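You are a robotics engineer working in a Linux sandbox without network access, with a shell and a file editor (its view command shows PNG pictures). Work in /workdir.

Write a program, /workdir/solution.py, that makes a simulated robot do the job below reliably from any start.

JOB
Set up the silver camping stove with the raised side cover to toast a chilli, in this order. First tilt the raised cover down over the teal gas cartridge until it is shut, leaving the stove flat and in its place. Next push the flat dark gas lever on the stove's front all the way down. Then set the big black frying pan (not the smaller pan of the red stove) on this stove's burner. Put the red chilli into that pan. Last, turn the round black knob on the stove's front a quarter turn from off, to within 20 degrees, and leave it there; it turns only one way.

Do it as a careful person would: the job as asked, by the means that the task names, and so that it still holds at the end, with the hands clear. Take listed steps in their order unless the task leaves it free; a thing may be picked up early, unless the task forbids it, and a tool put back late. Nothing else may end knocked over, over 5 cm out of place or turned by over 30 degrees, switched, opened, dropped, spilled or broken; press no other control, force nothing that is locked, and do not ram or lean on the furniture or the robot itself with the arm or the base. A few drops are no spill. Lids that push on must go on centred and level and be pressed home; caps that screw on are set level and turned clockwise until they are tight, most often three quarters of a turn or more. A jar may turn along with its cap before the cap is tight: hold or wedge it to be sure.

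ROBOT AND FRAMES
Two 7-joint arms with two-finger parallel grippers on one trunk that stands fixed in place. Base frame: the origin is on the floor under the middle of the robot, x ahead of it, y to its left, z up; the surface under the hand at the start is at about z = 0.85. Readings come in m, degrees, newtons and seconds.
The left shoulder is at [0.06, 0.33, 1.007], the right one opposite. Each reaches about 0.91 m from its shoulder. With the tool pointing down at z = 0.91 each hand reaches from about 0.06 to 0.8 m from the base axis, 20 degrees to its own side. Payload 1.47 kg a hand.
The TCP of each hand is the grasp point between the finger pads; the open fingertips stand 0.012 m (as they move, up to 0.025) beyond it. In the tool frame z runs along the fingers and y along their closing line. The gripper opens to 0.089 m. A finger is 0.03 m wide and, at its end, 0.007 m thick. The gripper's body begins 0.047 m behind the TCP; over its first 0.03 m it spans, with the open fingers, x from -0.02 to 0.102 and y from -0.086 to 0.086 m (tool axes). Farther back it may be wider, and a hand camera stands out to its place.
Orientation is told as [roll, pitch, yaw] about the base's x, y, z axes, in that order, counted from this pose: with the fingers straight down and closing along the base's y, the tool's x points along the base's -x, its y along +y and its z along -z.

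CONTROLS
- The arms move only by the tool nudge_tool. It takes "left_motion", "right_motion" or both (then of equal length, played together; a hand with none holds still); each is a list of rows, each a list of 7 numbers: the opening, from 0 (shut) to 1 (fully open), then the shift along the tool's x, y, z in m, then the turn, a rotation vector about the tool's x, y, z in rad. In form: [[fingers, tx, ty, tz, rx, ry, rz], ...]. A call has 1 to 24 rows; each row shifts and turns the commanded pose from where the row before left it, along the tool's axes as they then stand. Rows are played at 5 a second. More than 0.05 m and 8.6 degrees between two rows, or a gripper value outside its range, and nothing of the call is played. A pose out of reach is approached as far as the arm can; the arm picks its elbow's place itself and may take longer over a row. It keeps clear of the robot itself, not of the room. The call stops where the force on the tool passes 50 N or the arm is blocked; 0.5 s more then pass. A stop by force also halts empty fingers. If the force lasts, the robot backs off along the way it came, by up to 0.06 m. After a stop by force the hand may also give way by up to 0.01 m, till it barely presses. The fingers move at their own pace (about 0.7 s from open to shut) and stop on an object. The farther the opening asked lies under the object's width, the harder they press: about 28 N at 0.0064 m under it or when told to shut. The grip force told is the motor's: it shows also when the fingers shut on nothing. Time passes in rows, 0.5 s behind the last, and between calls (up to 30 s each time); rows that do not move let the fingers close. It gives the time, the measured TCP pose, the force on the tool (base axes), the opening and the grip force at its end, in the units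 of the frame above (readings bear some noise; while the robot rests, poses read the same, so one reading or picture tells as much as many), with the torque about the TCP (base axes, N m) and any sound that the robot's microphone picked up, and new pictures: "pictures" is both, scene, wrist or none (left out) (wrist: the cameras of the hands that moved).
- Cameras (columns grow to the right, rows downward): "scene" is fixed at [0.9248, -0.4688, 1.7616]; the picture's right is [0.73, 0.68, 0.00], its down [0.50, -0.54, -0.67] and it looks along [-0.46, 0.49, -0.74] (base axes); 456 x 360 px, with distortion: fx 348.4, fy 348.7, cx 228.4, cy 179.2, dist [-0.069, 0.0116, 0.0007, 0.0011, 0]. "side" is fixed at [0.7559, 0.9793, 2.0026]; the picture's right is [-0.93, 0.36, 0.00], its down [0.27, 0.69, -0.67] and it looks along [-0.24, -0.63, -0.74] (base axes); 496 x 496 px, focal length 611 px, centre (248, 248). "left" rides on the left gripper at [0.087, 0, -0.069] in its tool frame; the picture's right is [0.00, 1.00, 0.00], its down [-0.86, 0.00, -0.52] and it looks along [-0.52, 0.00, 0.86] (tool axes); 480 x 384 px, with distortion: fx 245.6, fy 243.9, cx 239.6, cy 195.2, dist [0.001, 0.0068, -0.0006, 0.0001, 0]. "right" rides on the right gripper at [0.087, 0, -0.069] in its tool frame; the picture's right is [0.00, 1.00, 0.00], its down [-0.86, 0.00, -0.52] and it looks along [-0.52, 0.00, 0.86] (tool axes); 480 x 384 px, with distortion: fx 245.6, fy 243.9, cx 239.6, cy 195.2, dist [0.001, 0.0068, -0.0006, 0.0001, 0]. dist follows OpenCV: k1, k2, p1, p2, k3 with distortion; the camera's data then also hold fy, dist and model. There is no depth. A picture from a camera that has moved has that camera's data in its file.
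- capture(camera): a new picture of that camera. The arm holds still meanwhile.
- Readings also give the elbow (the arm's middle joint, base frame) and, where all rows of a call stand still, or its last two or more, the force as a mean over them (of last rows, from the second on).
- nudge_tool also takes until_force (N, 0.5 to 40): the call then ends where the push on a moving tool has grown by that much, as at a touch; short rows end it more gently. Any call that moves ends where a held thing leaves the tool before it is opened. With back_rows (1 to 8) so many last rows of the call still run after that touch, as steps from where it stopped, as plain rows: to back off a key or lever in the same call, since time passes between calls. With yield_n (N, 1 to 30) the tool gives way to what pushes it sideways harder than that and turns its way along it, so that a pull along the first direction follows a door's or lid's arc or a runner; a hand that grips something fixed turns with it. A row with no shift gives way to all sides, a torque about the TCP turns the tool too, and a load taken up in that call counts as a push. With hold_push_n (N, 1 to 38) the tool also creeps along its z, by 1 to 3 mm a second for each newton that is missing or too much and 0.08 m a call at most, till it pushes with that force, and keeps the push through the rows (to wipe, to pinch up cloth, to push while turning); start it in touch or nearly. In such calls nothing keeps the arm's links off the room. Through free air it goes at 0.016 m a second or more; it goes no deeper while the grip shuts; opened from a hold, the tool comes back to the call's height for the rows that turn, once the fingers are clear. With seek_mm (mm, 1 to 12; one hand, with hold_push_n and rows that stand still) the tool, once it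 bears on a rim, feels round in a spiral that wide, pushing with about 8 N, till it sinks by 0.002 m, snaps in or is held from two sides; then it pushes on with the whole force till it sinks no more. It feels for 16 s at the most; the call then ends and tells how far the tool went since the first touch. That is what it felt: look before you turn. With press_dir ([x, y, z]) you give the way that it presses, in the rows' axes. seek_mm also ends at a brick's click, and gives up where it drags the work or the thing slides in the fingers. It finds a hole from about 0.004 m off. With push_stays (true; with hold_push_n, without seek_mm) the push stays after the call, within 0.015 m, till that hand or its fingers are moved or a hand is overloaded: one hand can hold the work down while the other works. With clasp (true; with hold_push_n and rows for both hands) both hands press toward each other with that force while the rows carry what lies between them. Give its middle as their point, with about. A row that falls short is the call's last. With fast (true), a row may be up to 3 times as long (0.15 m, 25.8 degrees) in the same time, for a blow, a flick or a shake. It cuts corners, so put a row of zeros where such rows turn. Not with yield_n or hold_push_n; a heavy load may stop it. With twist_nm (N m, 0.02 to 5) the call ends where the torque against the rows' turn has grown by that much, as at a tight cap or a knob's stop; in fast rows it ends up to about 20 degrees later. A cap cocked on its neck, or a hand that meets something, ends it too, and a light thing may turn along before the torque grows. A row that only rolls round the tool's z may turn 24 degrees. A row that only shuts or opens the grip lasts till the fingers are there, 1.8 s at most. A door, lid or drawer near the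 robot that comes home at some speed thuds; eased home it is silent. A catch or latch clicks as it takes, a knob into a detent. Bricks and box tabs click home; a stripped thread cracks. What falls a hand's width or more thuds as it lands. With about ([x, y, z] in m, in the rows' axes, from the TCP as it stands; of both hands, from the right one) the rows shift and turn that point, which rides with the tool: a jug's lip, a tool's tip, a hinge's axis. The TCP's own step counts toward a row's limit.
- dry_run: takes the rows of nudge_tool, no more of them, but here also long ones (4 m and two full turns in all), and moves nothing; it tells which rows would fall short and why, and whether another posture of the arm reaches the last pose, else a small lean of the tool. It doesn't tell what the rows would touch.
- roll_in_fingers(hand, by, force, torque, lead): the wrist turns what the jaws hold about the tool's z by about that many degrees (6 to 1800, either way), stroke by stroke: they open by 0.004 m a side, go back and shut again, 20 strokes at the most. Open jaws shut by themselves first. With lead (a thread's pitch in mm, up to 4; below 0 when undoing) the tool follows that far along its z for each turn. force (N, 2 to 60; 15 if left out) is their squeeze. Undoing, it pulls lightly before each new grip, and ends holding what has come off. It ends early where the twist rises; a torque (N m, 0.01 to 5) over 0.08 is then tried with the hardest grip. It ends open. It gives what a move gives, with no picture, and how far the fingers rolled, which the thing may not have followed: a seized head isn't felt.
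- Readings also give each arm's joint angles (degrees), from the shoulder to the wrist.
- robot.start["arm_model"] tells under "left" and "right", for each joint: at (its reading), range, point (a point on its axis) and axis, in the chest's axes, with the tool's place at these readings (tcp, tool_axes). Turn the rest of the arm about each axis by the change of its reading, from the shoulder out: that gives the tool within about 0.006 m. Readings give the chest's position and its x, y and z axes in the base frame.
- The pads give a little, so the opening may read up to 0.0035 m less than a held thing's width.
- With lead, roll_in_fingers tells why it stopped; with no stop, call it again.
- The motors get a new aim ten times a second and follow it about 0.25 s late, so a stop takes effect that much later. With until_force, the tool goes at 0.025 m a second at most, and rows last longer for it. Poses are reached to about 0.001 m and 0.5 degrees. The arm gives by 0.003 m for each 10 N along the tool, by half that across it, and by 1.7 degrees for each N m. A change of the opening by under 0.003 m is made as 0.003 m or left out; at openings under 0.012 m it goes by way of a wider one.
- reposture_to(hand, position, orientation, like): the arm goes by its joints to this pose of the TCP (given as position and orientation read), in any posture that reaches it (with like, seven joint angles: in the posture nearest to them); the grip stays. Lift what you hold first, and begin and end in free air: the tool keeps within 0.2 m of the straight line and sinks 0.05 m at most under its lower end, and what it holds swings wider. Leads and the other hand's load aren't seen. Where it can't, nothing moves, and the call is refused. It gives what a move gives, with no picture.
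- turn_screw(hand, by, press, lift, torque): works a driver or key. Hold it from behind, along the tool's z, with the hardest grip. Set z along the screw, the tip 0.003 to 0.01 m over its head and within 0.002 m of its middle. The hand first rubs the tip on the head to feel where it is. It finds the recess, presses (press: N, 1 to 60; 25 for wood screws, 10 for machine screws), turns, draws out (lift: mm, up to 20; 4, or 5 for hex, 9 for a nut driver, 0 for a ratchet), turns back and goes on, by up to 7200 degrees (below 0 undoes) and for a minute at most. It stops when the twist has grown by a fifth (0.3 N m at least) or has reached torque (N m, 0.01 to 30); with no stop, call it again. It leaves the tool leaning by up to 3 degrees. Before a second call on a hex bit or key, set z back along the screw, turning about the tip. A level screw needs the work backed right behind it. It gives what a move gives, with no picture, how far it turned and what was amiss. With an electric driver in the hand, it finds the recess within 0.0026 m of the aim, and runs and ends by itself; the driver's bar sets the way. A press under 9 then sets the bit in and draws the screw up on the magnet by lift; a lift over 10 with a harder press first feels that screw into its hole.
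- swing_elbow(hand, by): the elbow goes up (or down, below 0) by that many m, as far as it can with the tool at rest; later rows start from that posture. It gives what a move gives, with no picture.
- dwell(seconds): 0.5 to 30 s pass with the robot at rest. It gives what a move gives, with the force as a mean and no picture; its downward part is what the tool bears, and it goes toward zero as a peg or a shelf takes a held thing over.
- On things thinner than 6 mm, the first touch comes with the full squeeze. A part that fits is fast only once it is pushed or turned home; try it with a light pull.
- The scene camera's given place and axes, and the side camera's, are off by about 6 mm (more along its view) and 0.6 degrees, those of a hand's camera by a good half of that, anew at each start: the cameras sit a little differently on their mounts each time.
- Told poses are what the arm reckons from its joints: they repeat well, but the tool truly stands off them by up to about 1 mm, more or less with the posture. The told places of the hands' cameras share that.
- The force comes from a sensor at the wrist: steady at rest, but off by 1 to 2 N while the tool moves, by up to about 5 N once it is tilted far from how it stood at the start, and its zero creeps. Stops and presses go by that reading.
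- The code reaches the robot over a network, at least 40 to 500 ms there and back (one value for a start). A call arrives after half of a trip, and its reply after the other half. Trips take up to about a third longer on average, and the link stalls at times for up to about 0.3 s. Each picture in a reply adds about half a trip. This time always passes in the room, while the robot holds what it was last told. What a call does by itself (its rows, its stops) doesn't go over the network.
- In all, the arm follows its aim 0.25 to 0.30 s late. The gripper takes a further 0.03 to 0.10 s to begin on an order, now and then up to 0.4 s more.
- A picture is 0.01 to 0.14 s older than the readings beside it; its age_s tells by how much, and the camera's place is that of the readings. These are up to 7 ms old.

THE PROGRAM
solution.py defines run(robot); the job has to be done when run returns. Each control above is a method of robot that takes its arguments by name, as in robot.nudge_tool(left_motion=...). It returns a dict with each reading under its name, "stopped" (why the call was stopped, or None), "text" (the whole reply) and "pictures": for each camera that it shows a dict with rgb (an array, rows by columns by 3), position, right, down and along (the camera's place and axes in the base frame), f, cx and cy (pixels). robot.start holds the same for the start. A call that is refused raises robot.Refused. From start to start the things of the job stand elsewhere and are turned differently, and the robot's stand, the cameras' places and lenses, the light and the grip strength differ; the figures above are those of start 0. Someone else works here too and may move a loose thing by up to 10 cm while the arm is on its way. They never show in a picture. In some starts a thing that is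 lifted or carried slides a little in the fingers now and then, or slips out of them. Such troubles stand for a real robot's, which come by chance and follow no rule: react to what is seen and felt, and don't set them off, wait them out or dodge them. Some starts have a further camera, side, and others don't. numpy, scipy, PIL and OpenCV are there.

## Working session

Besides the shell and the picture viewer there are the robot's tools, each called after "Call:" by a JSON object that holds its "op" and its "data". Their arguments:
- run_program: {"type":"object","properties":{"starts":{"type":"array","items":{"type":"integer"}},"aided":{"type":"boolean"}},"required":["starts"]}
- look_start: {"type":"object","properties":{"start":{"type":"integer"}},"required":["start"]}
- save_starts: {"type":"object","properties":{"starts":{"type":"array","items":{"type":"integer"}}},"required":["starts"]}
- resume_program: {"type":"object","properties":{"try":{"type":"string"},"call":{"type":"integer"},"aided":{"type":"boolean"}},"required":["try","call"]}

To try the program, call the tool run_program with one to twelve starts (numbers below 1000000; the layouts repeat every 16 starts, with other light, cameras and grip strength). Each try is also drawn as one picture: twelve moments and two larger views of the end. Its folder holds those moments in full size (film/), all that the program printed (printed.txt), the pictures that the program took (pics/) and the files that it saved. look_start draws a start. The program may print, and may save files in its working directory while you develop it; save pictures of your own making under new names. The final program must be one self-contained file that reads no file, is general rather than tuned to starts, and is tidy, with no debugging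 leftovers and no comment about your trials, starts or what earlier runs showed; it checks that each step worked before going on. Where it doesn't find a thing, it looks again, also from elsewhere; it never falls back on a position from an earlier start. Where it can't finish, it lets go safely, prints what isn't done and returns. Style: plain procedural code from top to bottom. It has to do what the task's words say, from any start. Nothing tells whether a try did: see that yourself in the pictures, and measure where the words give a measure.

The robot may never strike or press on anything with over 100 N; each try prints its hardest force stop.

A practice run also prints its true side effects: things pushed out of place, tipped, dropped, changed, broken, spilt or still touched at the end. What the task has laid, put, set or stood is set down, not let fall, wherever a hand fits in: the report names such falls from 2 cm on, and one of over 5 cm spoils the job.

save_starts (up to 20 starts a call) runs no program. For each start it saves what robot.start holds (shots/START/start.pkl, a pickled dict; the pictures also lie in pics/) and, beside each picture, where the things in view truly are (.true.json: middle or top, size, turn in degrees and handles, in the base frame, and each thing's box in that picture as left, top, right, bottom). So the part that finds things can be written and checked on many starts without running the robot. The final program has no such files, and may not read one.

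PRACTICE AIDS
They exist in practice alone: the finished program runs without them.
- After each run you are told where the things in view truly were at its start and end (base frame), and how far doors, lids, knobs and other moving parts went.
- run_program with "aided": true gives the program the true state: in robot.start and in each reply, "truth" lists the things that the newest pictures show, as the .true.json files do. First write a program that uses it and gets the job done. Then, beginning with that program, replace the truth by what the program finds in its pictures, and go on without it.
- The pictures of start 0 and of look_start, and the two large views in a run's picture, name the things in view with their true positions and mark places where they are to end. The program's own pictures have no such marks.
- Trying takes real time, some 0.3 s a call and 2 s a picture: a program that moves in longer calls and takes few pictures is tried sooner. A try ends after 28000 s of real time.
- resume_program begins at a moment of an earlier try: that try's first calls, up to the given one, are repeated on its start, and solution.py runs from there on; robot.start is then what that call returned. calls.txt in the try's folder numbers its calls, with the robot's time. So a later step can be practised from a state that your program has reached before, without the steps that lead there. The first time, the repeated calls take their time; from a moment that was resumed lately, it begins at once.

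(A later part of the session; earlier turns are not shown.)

View /workdir/view/scene.png

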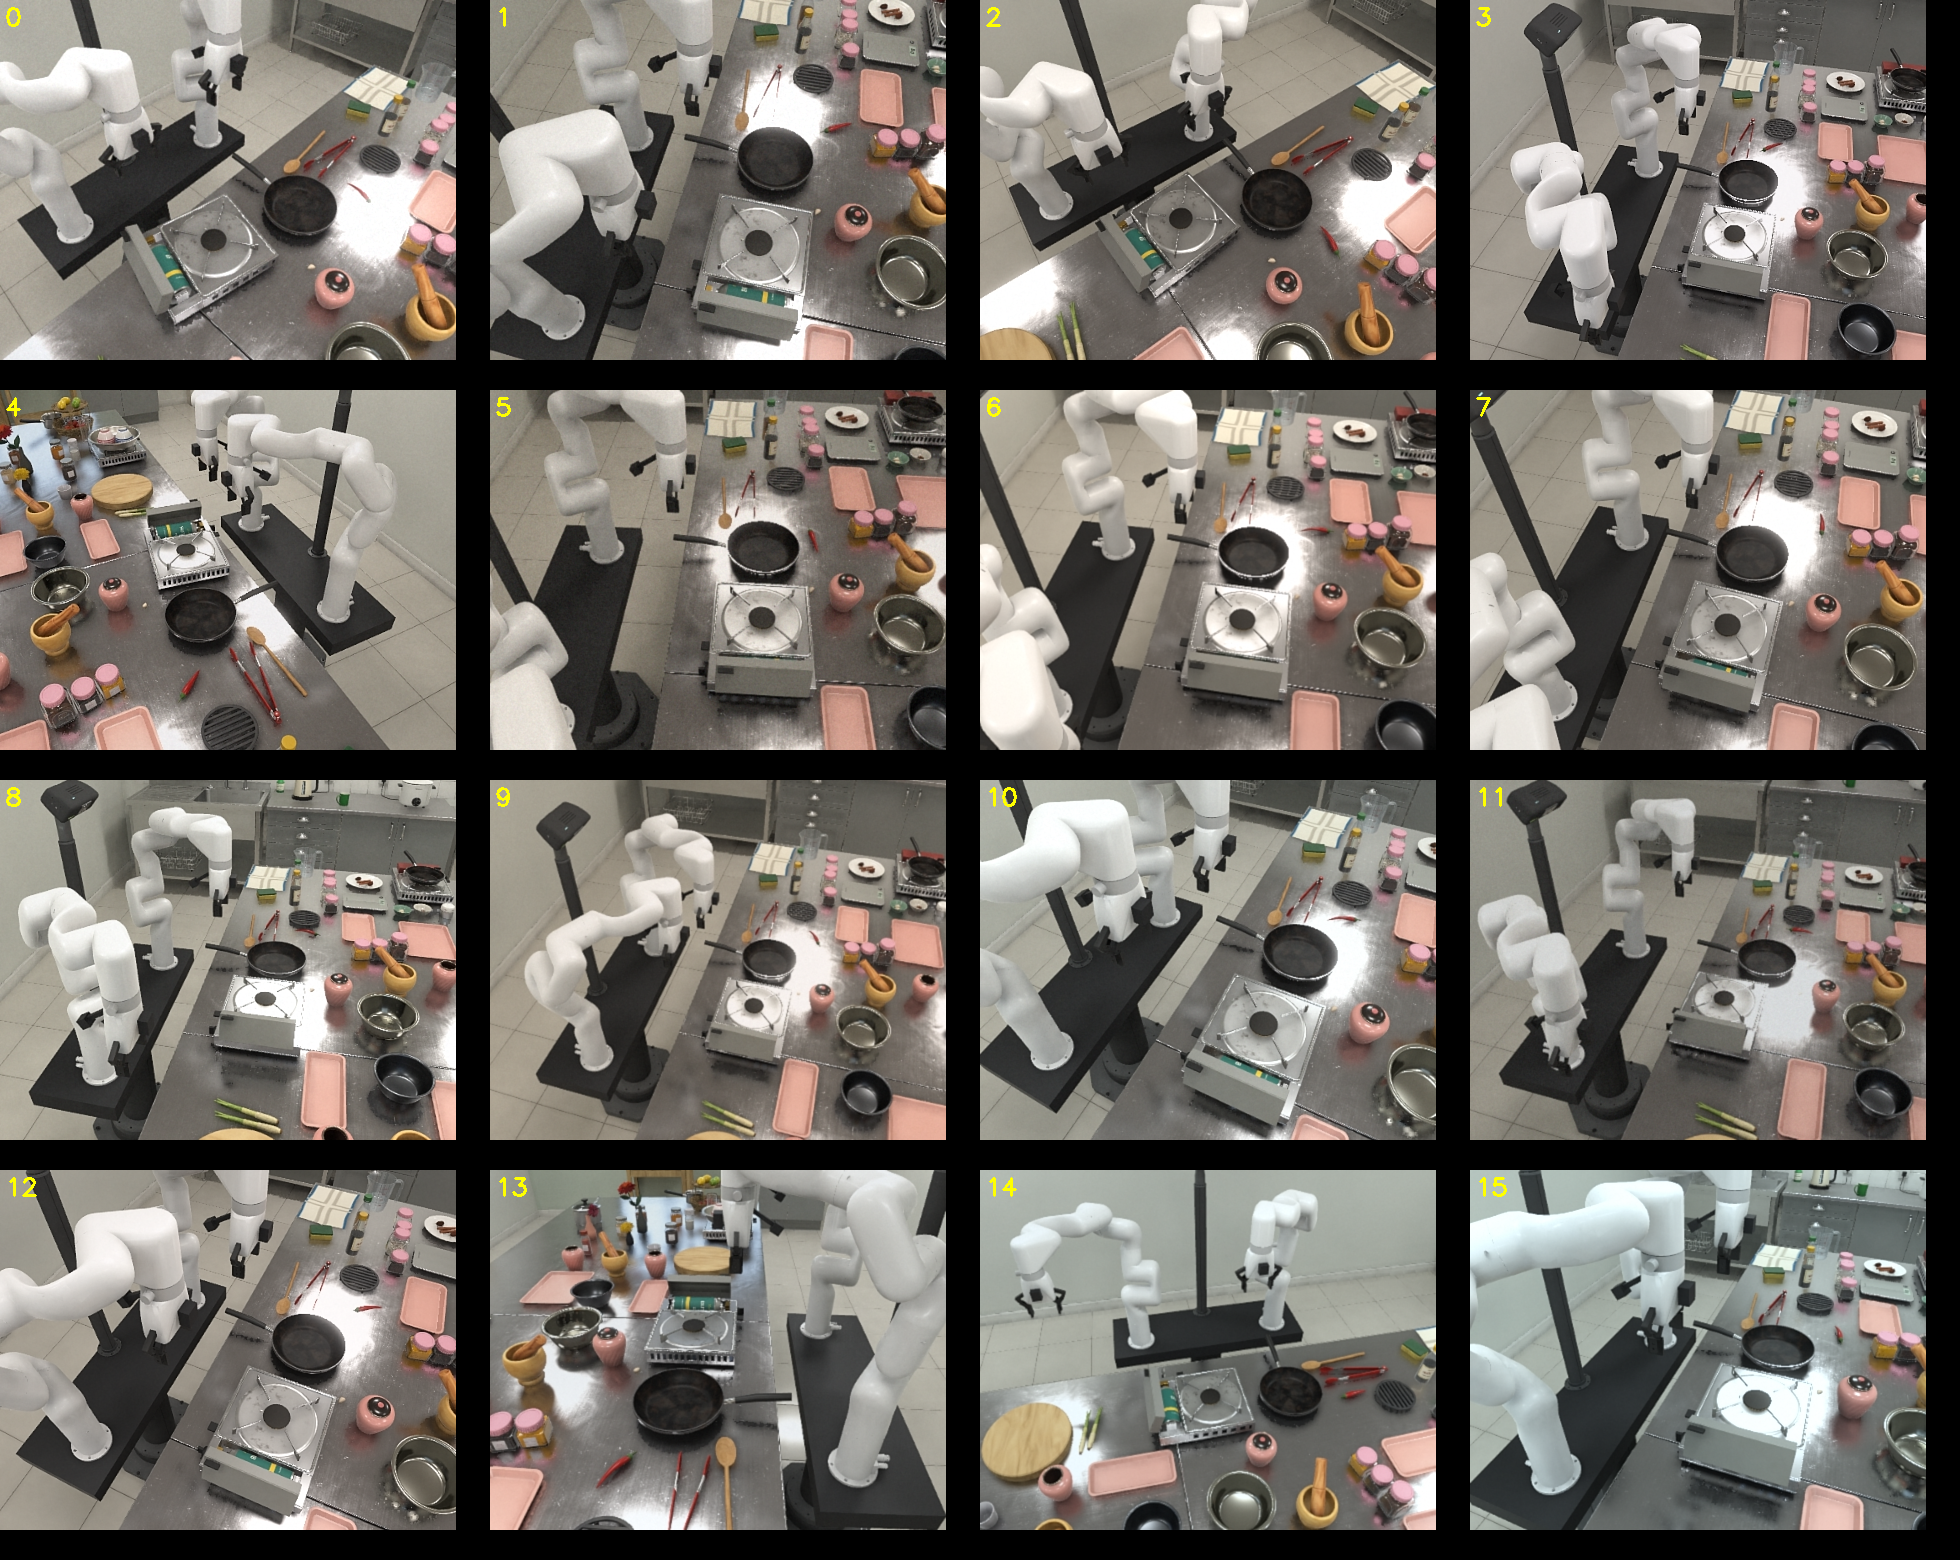

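View /workdir/view/side.png

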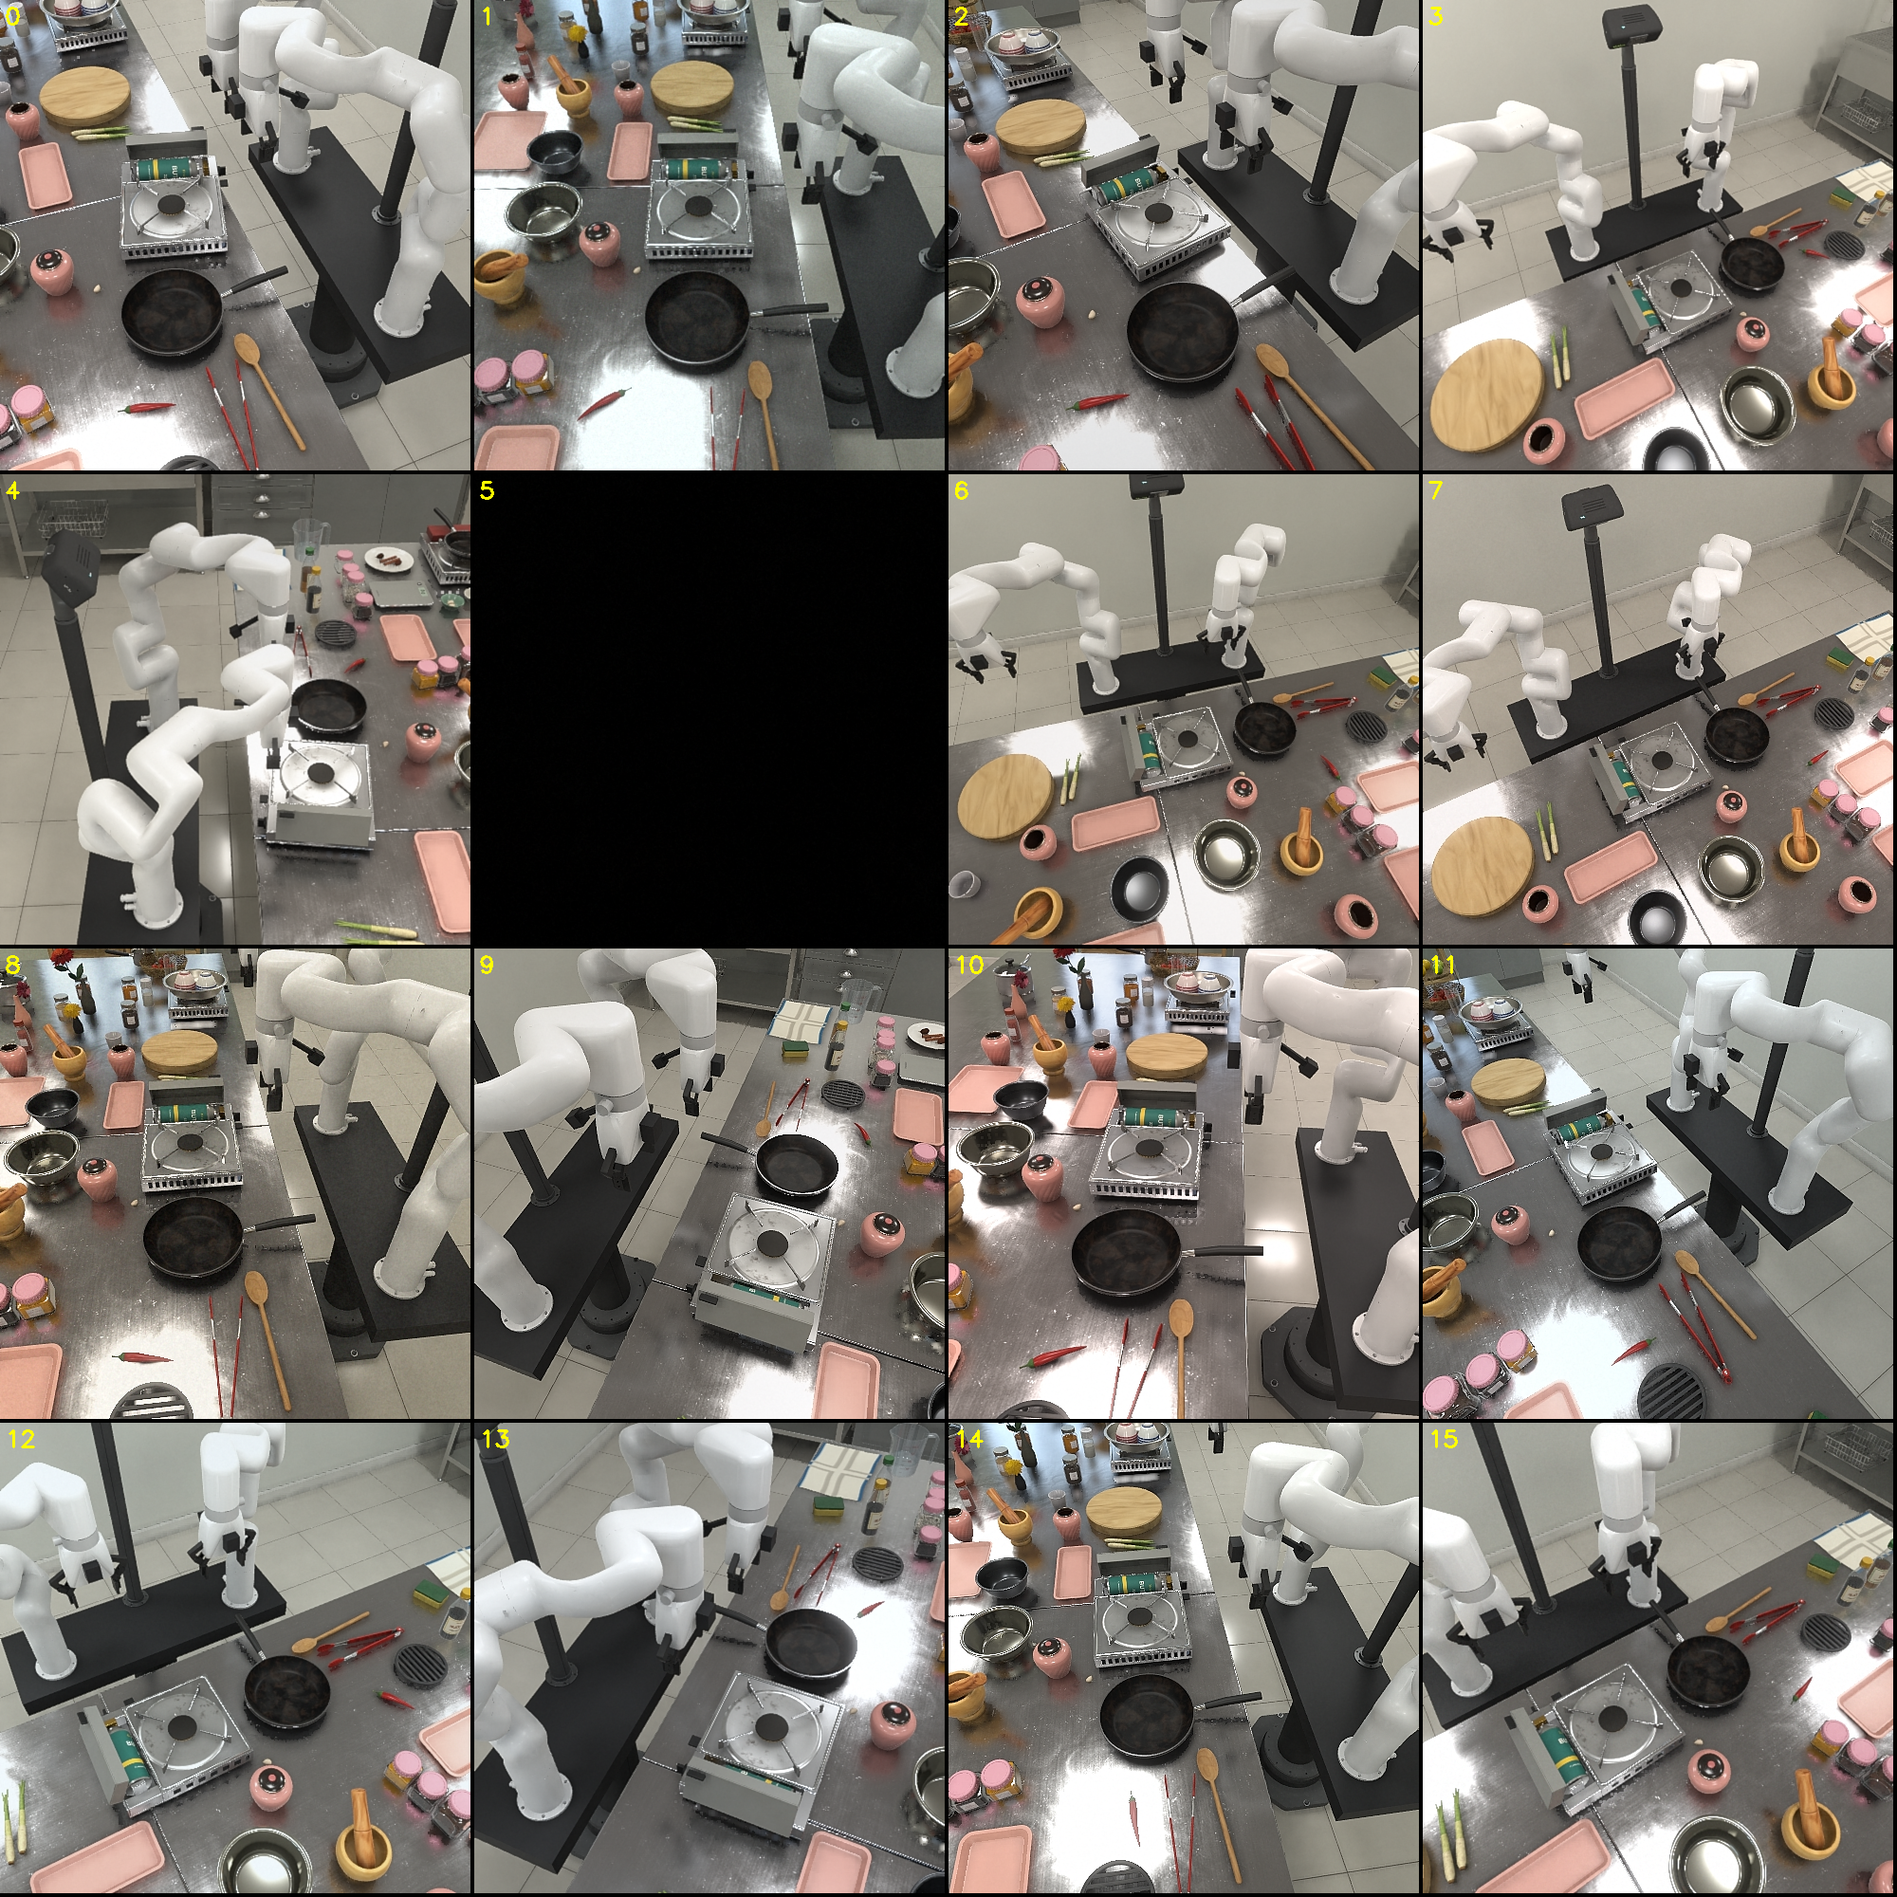

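View /workdir/view/left.png

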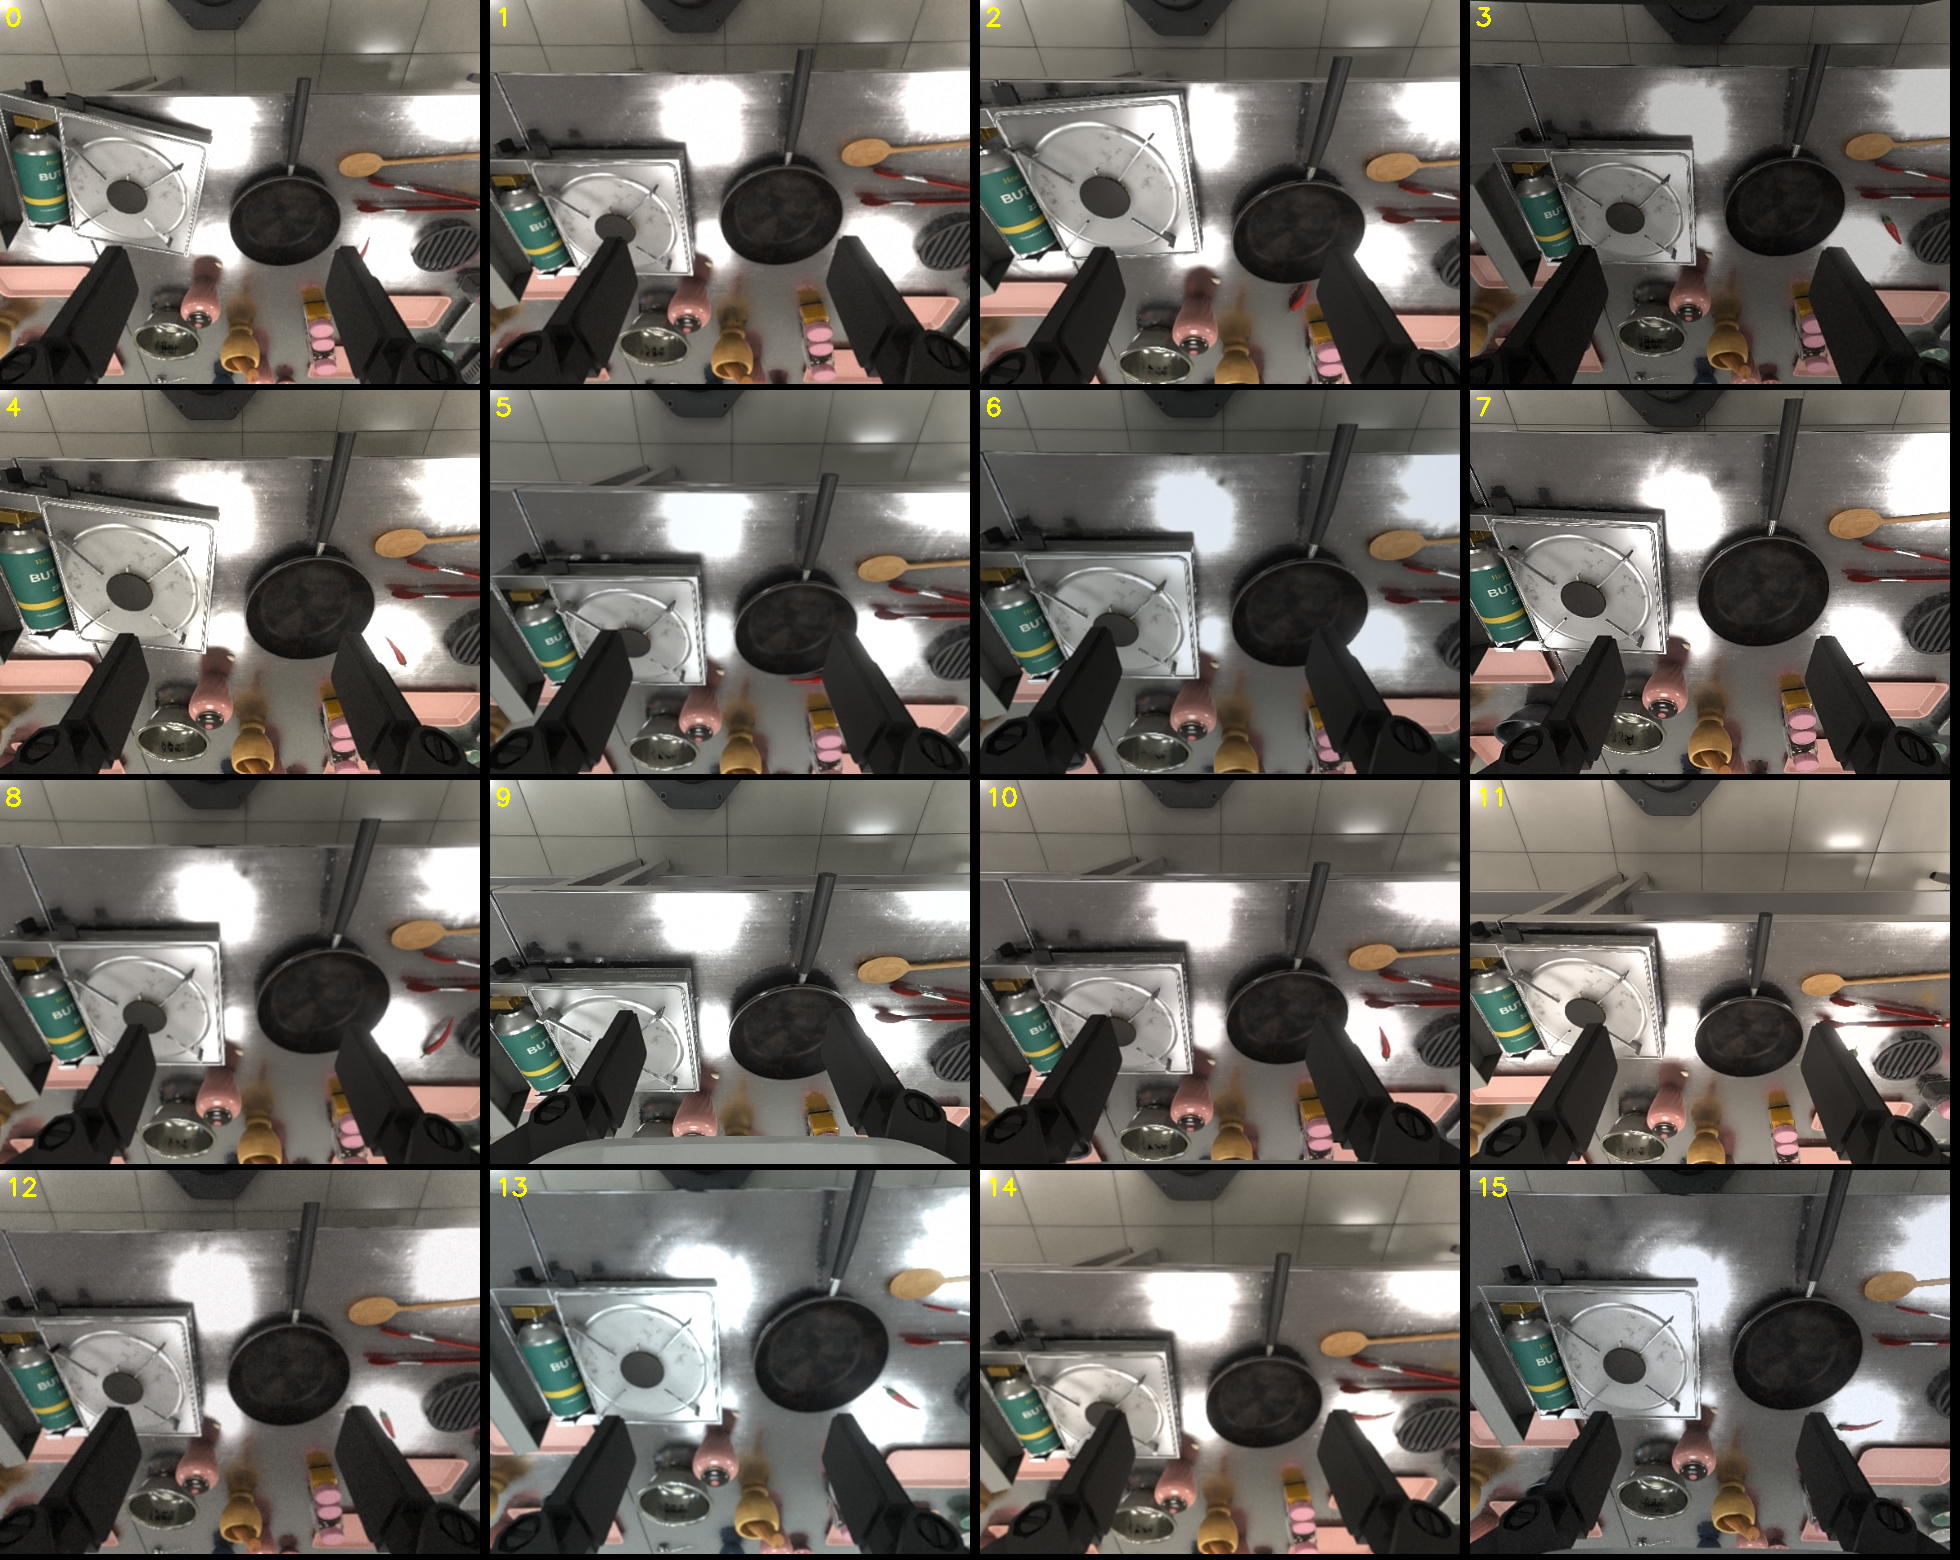

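View /workdir/view/right.png

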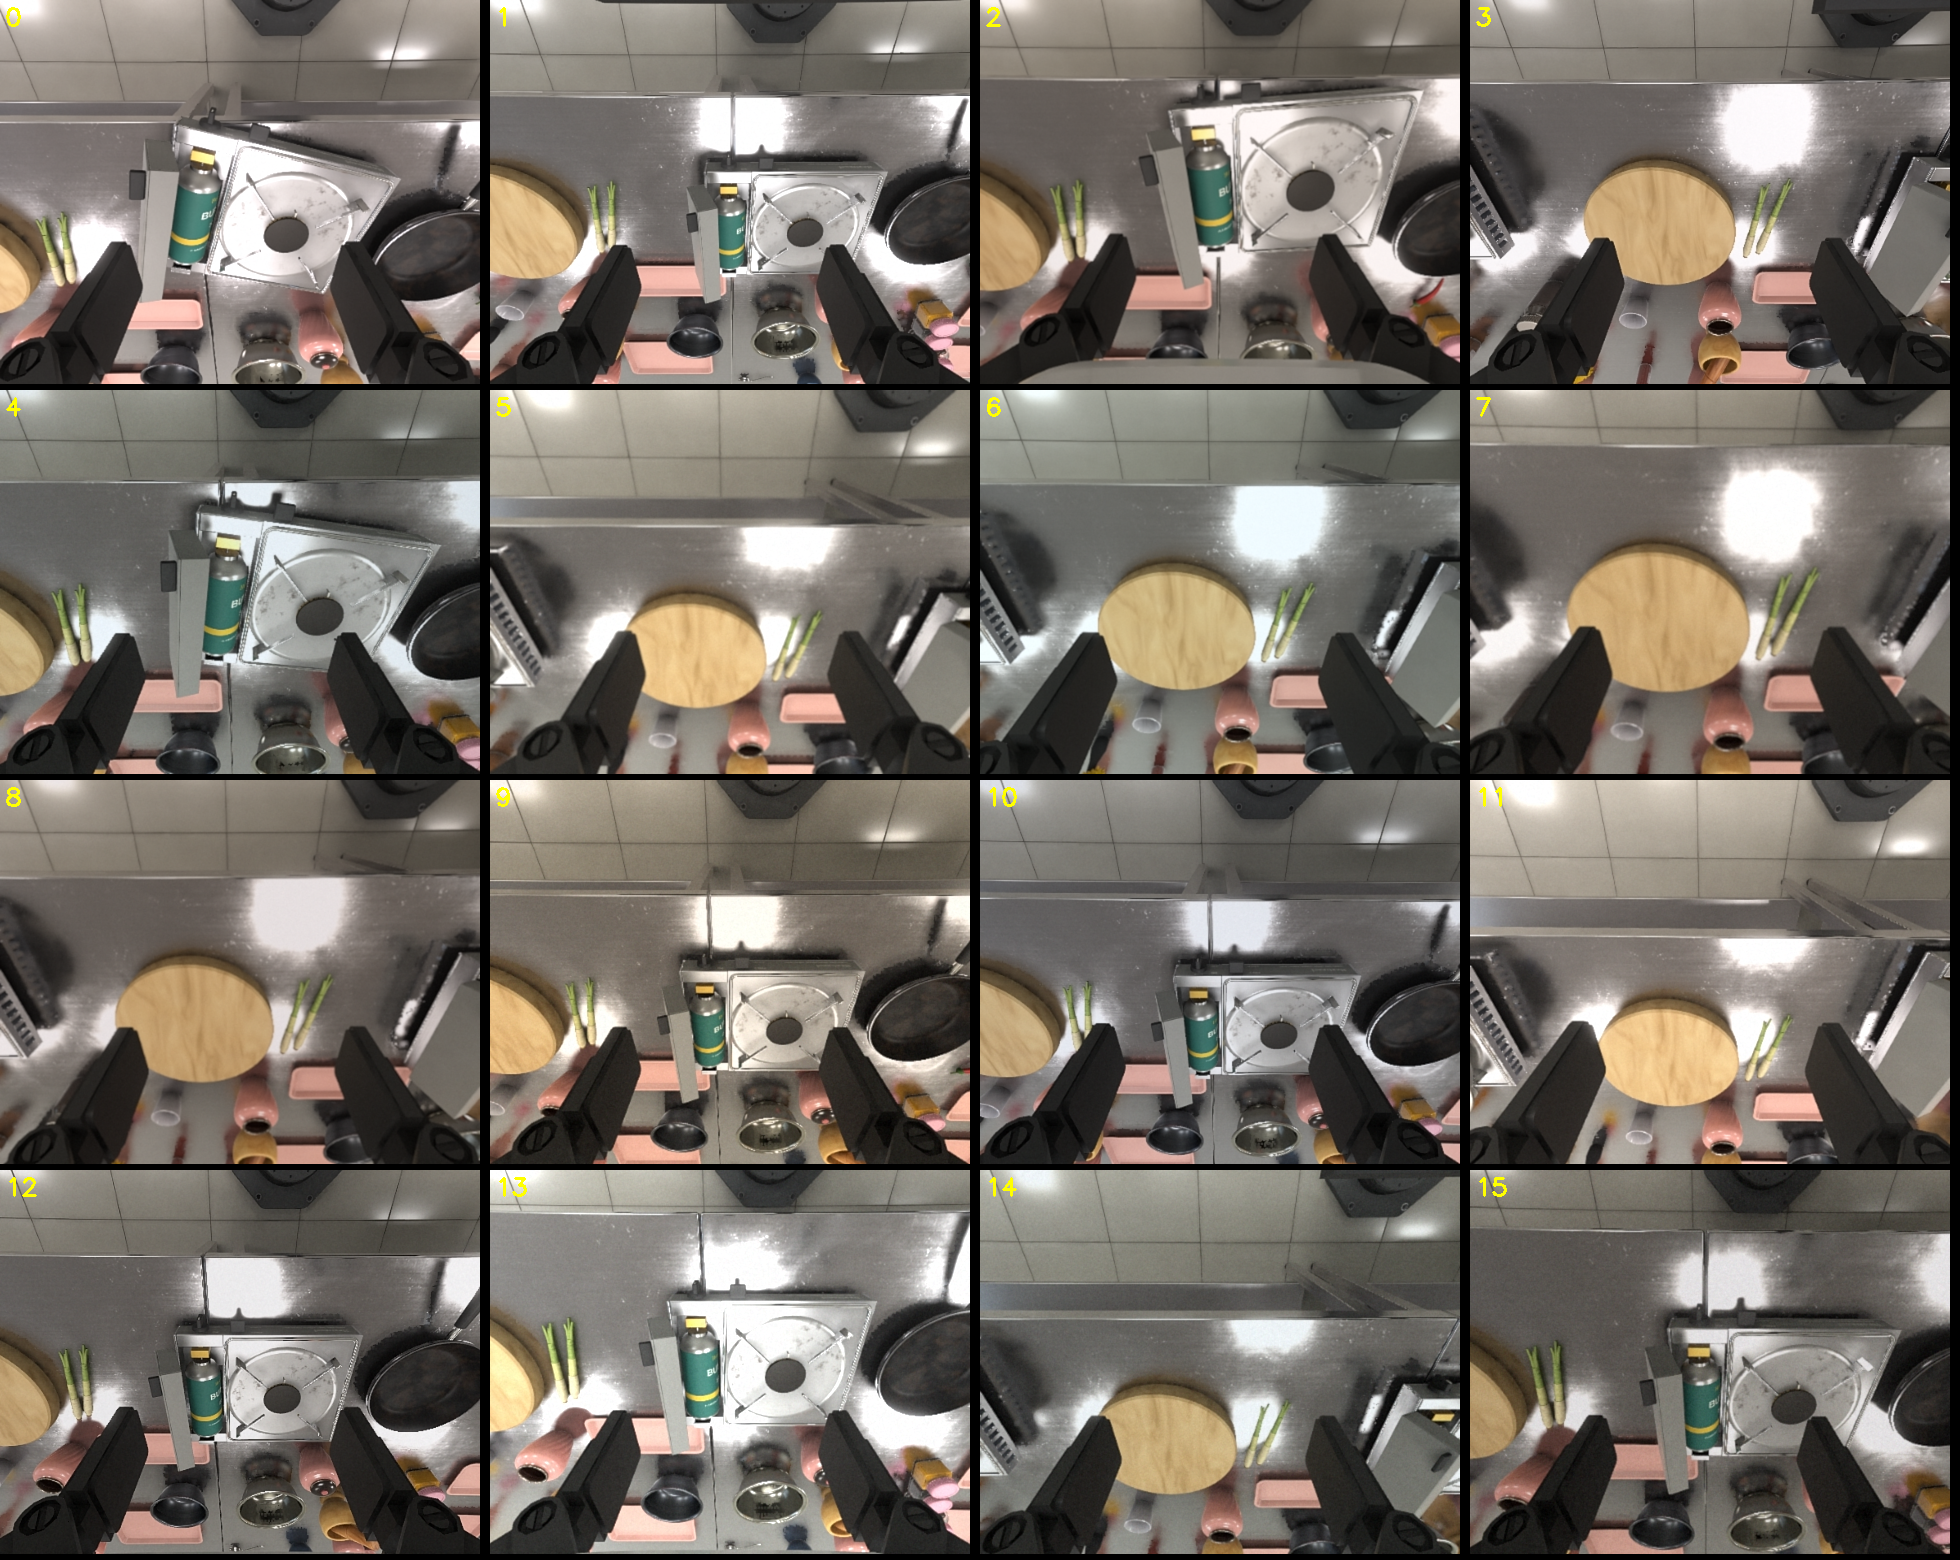

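```bash
cd /workdir; cat > tools/mount.py <<'E'
import pickle, numpy as np, sys
from scipy.spatial.transform import Rotation as Ro
np.set_printoptions(precision=3,suppress=True)
R0=np.diag([-1.,1,-1])
for i in map(int, sys.argv[1:]):
    s=pickle.load(open(f'shots/{i}/start.pkl','rb'))
    o=[]
    for h in('left','right'):
        R=Ro.from_euler('xyz',s[h+'_orientation'],degrees=True).as_matrix()@R0
        p=s['pictures'][h]
        o+=[R.T@(p['position']-s[h+'_position']),R.T@p['along'],p['f']]
    print(i,*o,s['right_joint angles'], {c:round(float(p['rgb'].mean())) for c,p in s['pictures'].items()})
E
python3 tools/mount.py $(seq 0 15)
python3 - <<'E'
import cv2,pickle,numpy as np
def crop(i,c,x0,y0,x1,y1,k):
    s=pickle.load(open(f'/workdir/shots/{i}/start.pkl','rb'))
    return cv2.resize(s['pictures'][c]['rgb'][y0:y1,x0:x1,::-1],None,fx=k,fy=k,interpolation=cv2.INTER_CUBIC)
a=crop(0,'right',110,90,410,310,3); b=crop(10,'side',110,100,410,320,3)
cv2.imwrite('/workdir/view/a.png',np.hstack([a,b]))
E
```

```text
0 [ 0.085  0.    -0.069] [-0.518  0.002  0.856] 245.6 [ 0.087 -0.    -0.069] [-0.518  0.001  0.855] 245.6 [67.1, -30.5, -25.9, 109.7, -13.0, 98.1, -137.4] {'scene': 135, 'right': 123, 'left': 113, 'side': 130}
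1 [ 0.088  0.001 -0.069] [-0.518 -0.001  0.856] 245.6 [ 0.086 -0.    -0.069] [-0.518 -0.001  0.855] 245.6 [69.6, -30.8, -25.9, 95.6, -14.0, 111.9, -138.4] {'scene': 124, 'right': 122, 'left': 106, 'side': 117}
2 [ 0.084  0.    -0.069] [-0.517  0.     0.856] 245.6 [ 0.087 -0.    -0.069] [-0.517  0.001  0.856] 245.6 [65.9, -23.6, -25.0, 103.6, -9.8, 97.9, -138.5] {'scene': 128, 'right': 110, 'left': 108, 'side': 113}
3 [ 0.085 -0.001 -0.069] [-0.517  0.001  0.856] 245.6 [ 0.087 -0.    -0.069] [-0.517  0.002  0.856] 245.6 [-57.4, -9.9, 3.3, 89.9, 0.6, 100.2, 126.0] {'scene': 122, 'right': 112, 'left': 72, 'side': 145}
4 [ 0.089  0.    -0.069] [-0.517  0.     0.856] 245.6 [ 0.086  0.    -0.07 ] [-0.517  0.001  0.856] 245.6 [67.3, -32.0, -26.2, 111.9, -13.6, 97.1, -137.0] {'scene': 127, 'right': 103, 'left': 112, 'side': 128}
5 [ 0.088  0.001 -0.069] [-0.518  0.001  0.855] 245.6 [ 0.086  0.    -0.07 ] [-0.518  0.001  0.855] 245.6 [-36.1, -12.5, -9.9, 97.8, -2.2, 94.5, 134.0] {'scene': 113, 'right': 124, 'left': 100, 'side': 1}
6 [ 0.088  0.001 -0.069] [-0.519  0.001  0.855] 245.6 [ 0.086 -0.    -0.069] [-0.518  0.     0.855] 245.6 [-35.3, -11.7, -10.1, 94.9, -2.0, 96.6, 134.5] {'scene': 131, 'right': 115, 'left': 88, 'side': 131}
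7 [ 0.088  0.001 -0.069] [-0.515 -0.     0.857] 245.6 [ 0.086  0.    -0.069] [-0.516  0.     0.857] 245.6 [-32.6, -14.1, -12.1, 104.1, -2.9, 89.7, 135.7] {'scene': 124, 'right': 113, 'left': 104, 'side': 135}
8 [ 0.088 -0.    -0.069] [-0.517  0.     0.856] 245.6 [ 0.086  0.    -0.07 ] [-0.517  0.     0.856] 245.6 [-34.7, -12.3, -9.8, 97.0, -2.0, 95.1, 135.7] {'scene': 132, 'right': 104, 'left': 101, 'side': 120}
9 [ 0.088  0.001 -0.069] [-0.516 -0.     0.857] 245.6 [ 0.086  0.    -0.069] [-0.516  0.     0.857] 245.6 [70.8, -24.3, -27.8, 95.5, -11.6, 106.0, -138.1] {'scene': 124, 'right': 112, 'left': 110, 'side': 118}
10 [ 0.087 -0.002 -0.069] [-0.518  0.001  0.856] 245.6 [ 0.087  0.    -0.069] [-0.518  0.002  0.856] 245.6 [66.4, -28.5, -25.0, 100.1, -12.1, 105.7, -139.1] {'scene': 131, 'right': 101, 'left': 98, 'side': 129}
11 [ 0.085 -0.    -0.069] [-0.518 -0.001  0.855] 245.6 [ 0.087 -0.    -0.07 ] [-0.518  0.     0.856] 245.6 [-30.3, -11.7, -13.6, 94.7, -2.8, 96.8, 135.9] {'scene': 111, 'right': 128, 'left': 115, 'side': 129}
12 [ 0.085  0.001 -0.069] [-0.518  0.001  0.856] 245.6 [ 0.087 -0.001 -0.069] [-0.518  0.002  0.855] 245.6 [70.3, -28.1, -26.9, 95.0, -13.1, 109.9, -138.3] {'scene': 127, 'right': 100, 'left': 99, 'side': 129}
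13 [ 0.086 -0.001 -0.069] [-0.517 -0.002  0.856] 245.6 [ 0.087  0.    -0.069] [-0.517 -0.001  0.856] 245.6 [68.8, -21.9, -26.8, 93.5, -10.1, 106.0, -139.2] {'scene': 125, 'right': 140, 'left': 118, 'side': 123}
14 [ 0.088 -0.001 -0.069] [-0.518  0.     0.855] 245.6 [ 0.087  0.001 -0.069] [-0.518 -0.     0.855] 245.6 [-12.7, -15.0, -31.9, 98.0, -7.8, 94.8, 135.6] {'scene': 138, 'right': 108, 'left': 110, 'side': 128}
15 [ 0.087  0.002 -0.069] [-0.515  0.001  0.857] 245.6 [ 0.086 -0.    -0.069] [-0.515  0.002  0.857] 245.6 [68.9, -35.5, -26.8, 111.8, -15.2, 100.3, -136.0] {'scene': 133, 'right': 95, 'left': 98, 'side': 128}
```

View /workdir/view/a.png

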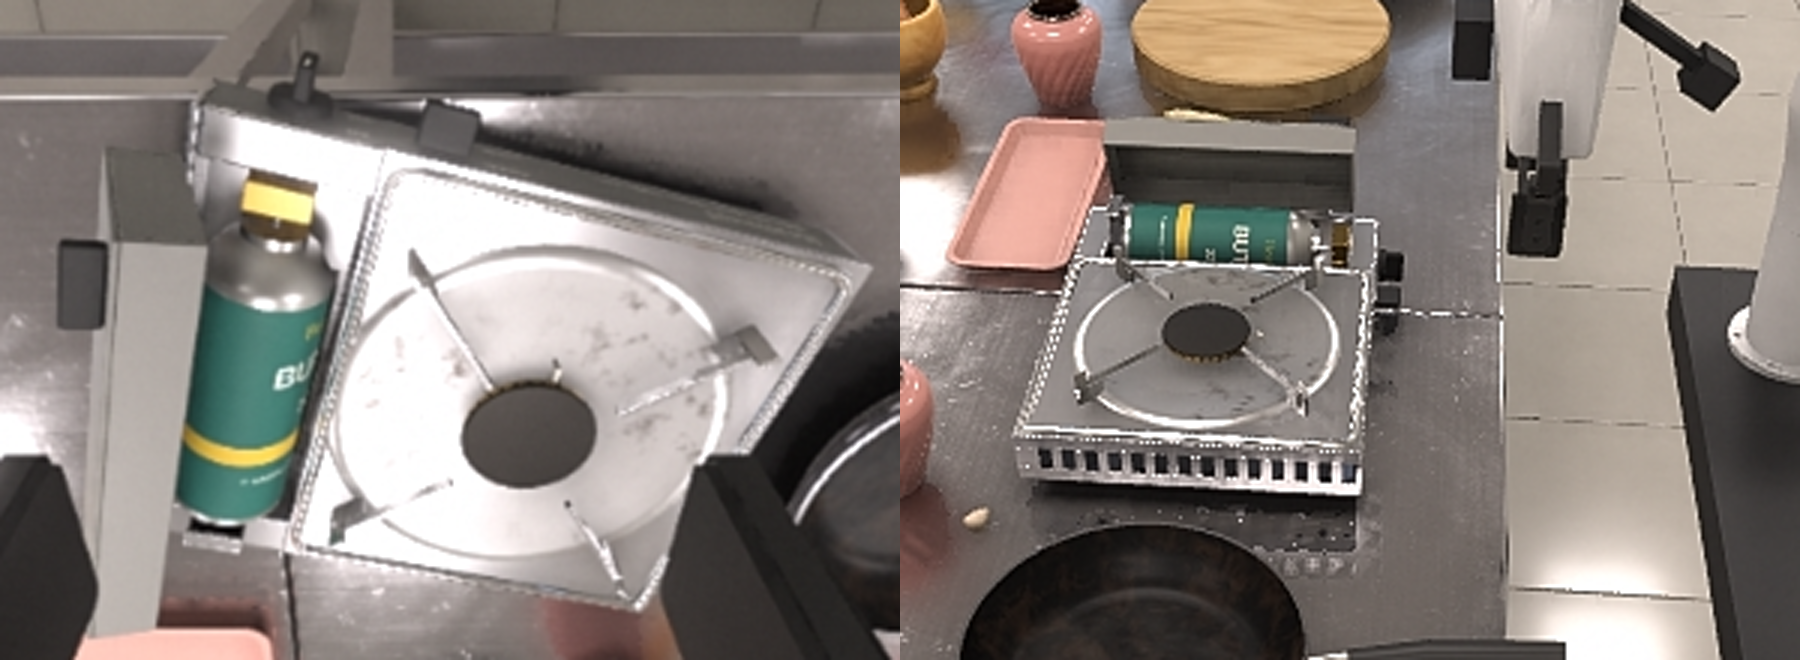

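```bash
cd /workdir; mkdir -p dev; cat > dev/lib0.py <<'E'
import numpy as np, cv2, pickle
from scipy.spatial.transform import Rotation
np.set_printoptions(precision=4, suppress=True)
DOWN = np.diag([-1.0, 1.0, -1.0])
S = {}

def rot(axis, deg):
    return Rotation.from_rotvec(np.radians(deg) * np.array(axis, float)).as_matrix()
X, Y, Z = np.eye(3)

def pose(hand):
    r = S['r']
    return np.array(r[hand + '_position']), Rotation.from_euler('xyz', r[hand + '_orientation'], degrees=True).as_matrix() @ DOWN

def note(r):
    S['r'] = {**S.get('r', {}), **r}
    return r

def rows_through(p, R, poses, grip, step=0.045, turn=8.0):
    rows = []
    for q, Q in poses:
        w = Rotation.from_matrix(R.T @ Q).as_rotvec()
        n = max(1, int(np.ceil(max(np.linalg.norm(q - p) / step, np.degrees(np.linalg.norm(w)) / turn))))
        d = (q - p) / n
        for _ in range(n):
            rows.append([float(grip), *map(float, R.T @ d), *map(float, w / n)])
            R = R @ Rotation.from_rotvec(w / n).as_matrix()
        p = q
    return rows

def move(robot, hand, poses, grip, step=0.045, turn=8.0, **kw):
    rows = rows_through(*pose(hand), poses, grip, step, turn)
    for k in range(0, len(rows), 24):
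        r = note(robot.nudge_tool(**{hand + '_motion': rows[k:k + 24]}, **kw))
        if r['stopped']:
            break
    return r

def say(tag, hand):
    r = S['r']
    print(tag, 't', r['t'], r[hand + '_position'], r[hand + '_orientation'], 'F', r[hand + '_force'], 'T', r[hand + '_ft_torque'], 'gap', r[hand + '_finger_gap'], r[hand + '_grip_force'], 'q', r[hand + '_joint angles'], 'stop', r['stopped'], {k: v for k, v in r.items() if 'sound' in k})

SHOTS = []
def snap(robot, cam, tag=''):
    r = robot.capture(camera=cam)
    pic = r['pictures'][cam]
    SHOTS.append(dict(tag=tag, cam=cam, pic=pic, truth=r.get('truth'), pose=pose(cam) if cam in ('left', 'right') else None))
    pickle.dump(SHOTS, open('shots.pkl', 'wb'))
    return pic

def truth(r):
    t = r['truth']
    if isinstance(t, dict):
        t = t.get('things', t)
    return {x['name']: x for x in t}
E
cat > dev/e1.py <<'E'
def run(robot):
    note(robot.start)
    print(type(robot.start['truth']), str(robot.start['truth'])[:300])
    T = truth(robot.start)
    st = T['silver stove']; yaw = st['yaw'] - 180
    Q = rot(Z, yaw); c = np.array([*st['centre'][:2], 0])
    W = lambda x, y, z: c + Q @ np.array([x, y, z])
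    r = move(robot, 'left', [(np.array([0.36, 0.3, 1.2]), DOWN)], 1)
    print(r['text'])
    views = [((-0.03, -0.02, 1.15), 0, 0), ((-0.06, -0.05, 1.08), 0, 0), ((-0.17, -0.09, 1.05), 0, 0), ((-0.19, -0.09, 0.95), 0, 0), ((-0.19, -0.09, 0.92), -25, 0), ((-0.19, -0.09, 0.93), -40, 0), ((-0.19, -0.09, 1.05), 0, 0), ((-0.19, -0.12, 1.0), 0, 70), ((-0.19, -0.14, 0.93), 0, 70),((-0.19, -0.14, 1.1), 0, 70)]
    for k, (p, pitch, yw) in enumerate(views):
        r = move(robot, 'right', [(W(*p), Q @ rot(Z, yw) @ rot(Y, pitch) @ DOWN)], 1)
        say(k, 'right')
        snap(robot, 'right', str(k))
    pan = np.array(T['frying pan']['centre'])
    for k, (p, pitch, yw) in enumerate([((-0.03, 0, 1.15), 0, 0), ((-0.1, 0, 1.02), 0, 0), ((-0.12, 0.03, 1.02), 0, -80), ((-0.12, 0.06, 0.95), -35, -80), ((-0.12, 0.06, 1.15), 0, 0)]):
        r = move(robot, 'left', [(np.array([pan[0] + p[0], pan[1] + p[1], p[2]]), rot(Z, yw) @ rot(Y, pitch) @ DOWN)], 1)
        say(k, 'left')
        snap(robot, 'left', str(k))
    r = robot.capture(camera='left'); print(r.keys()); print(r['text'])
E
cat dev/lib0.py dev/e1.py > solution.py
```

```text
(no output)
```

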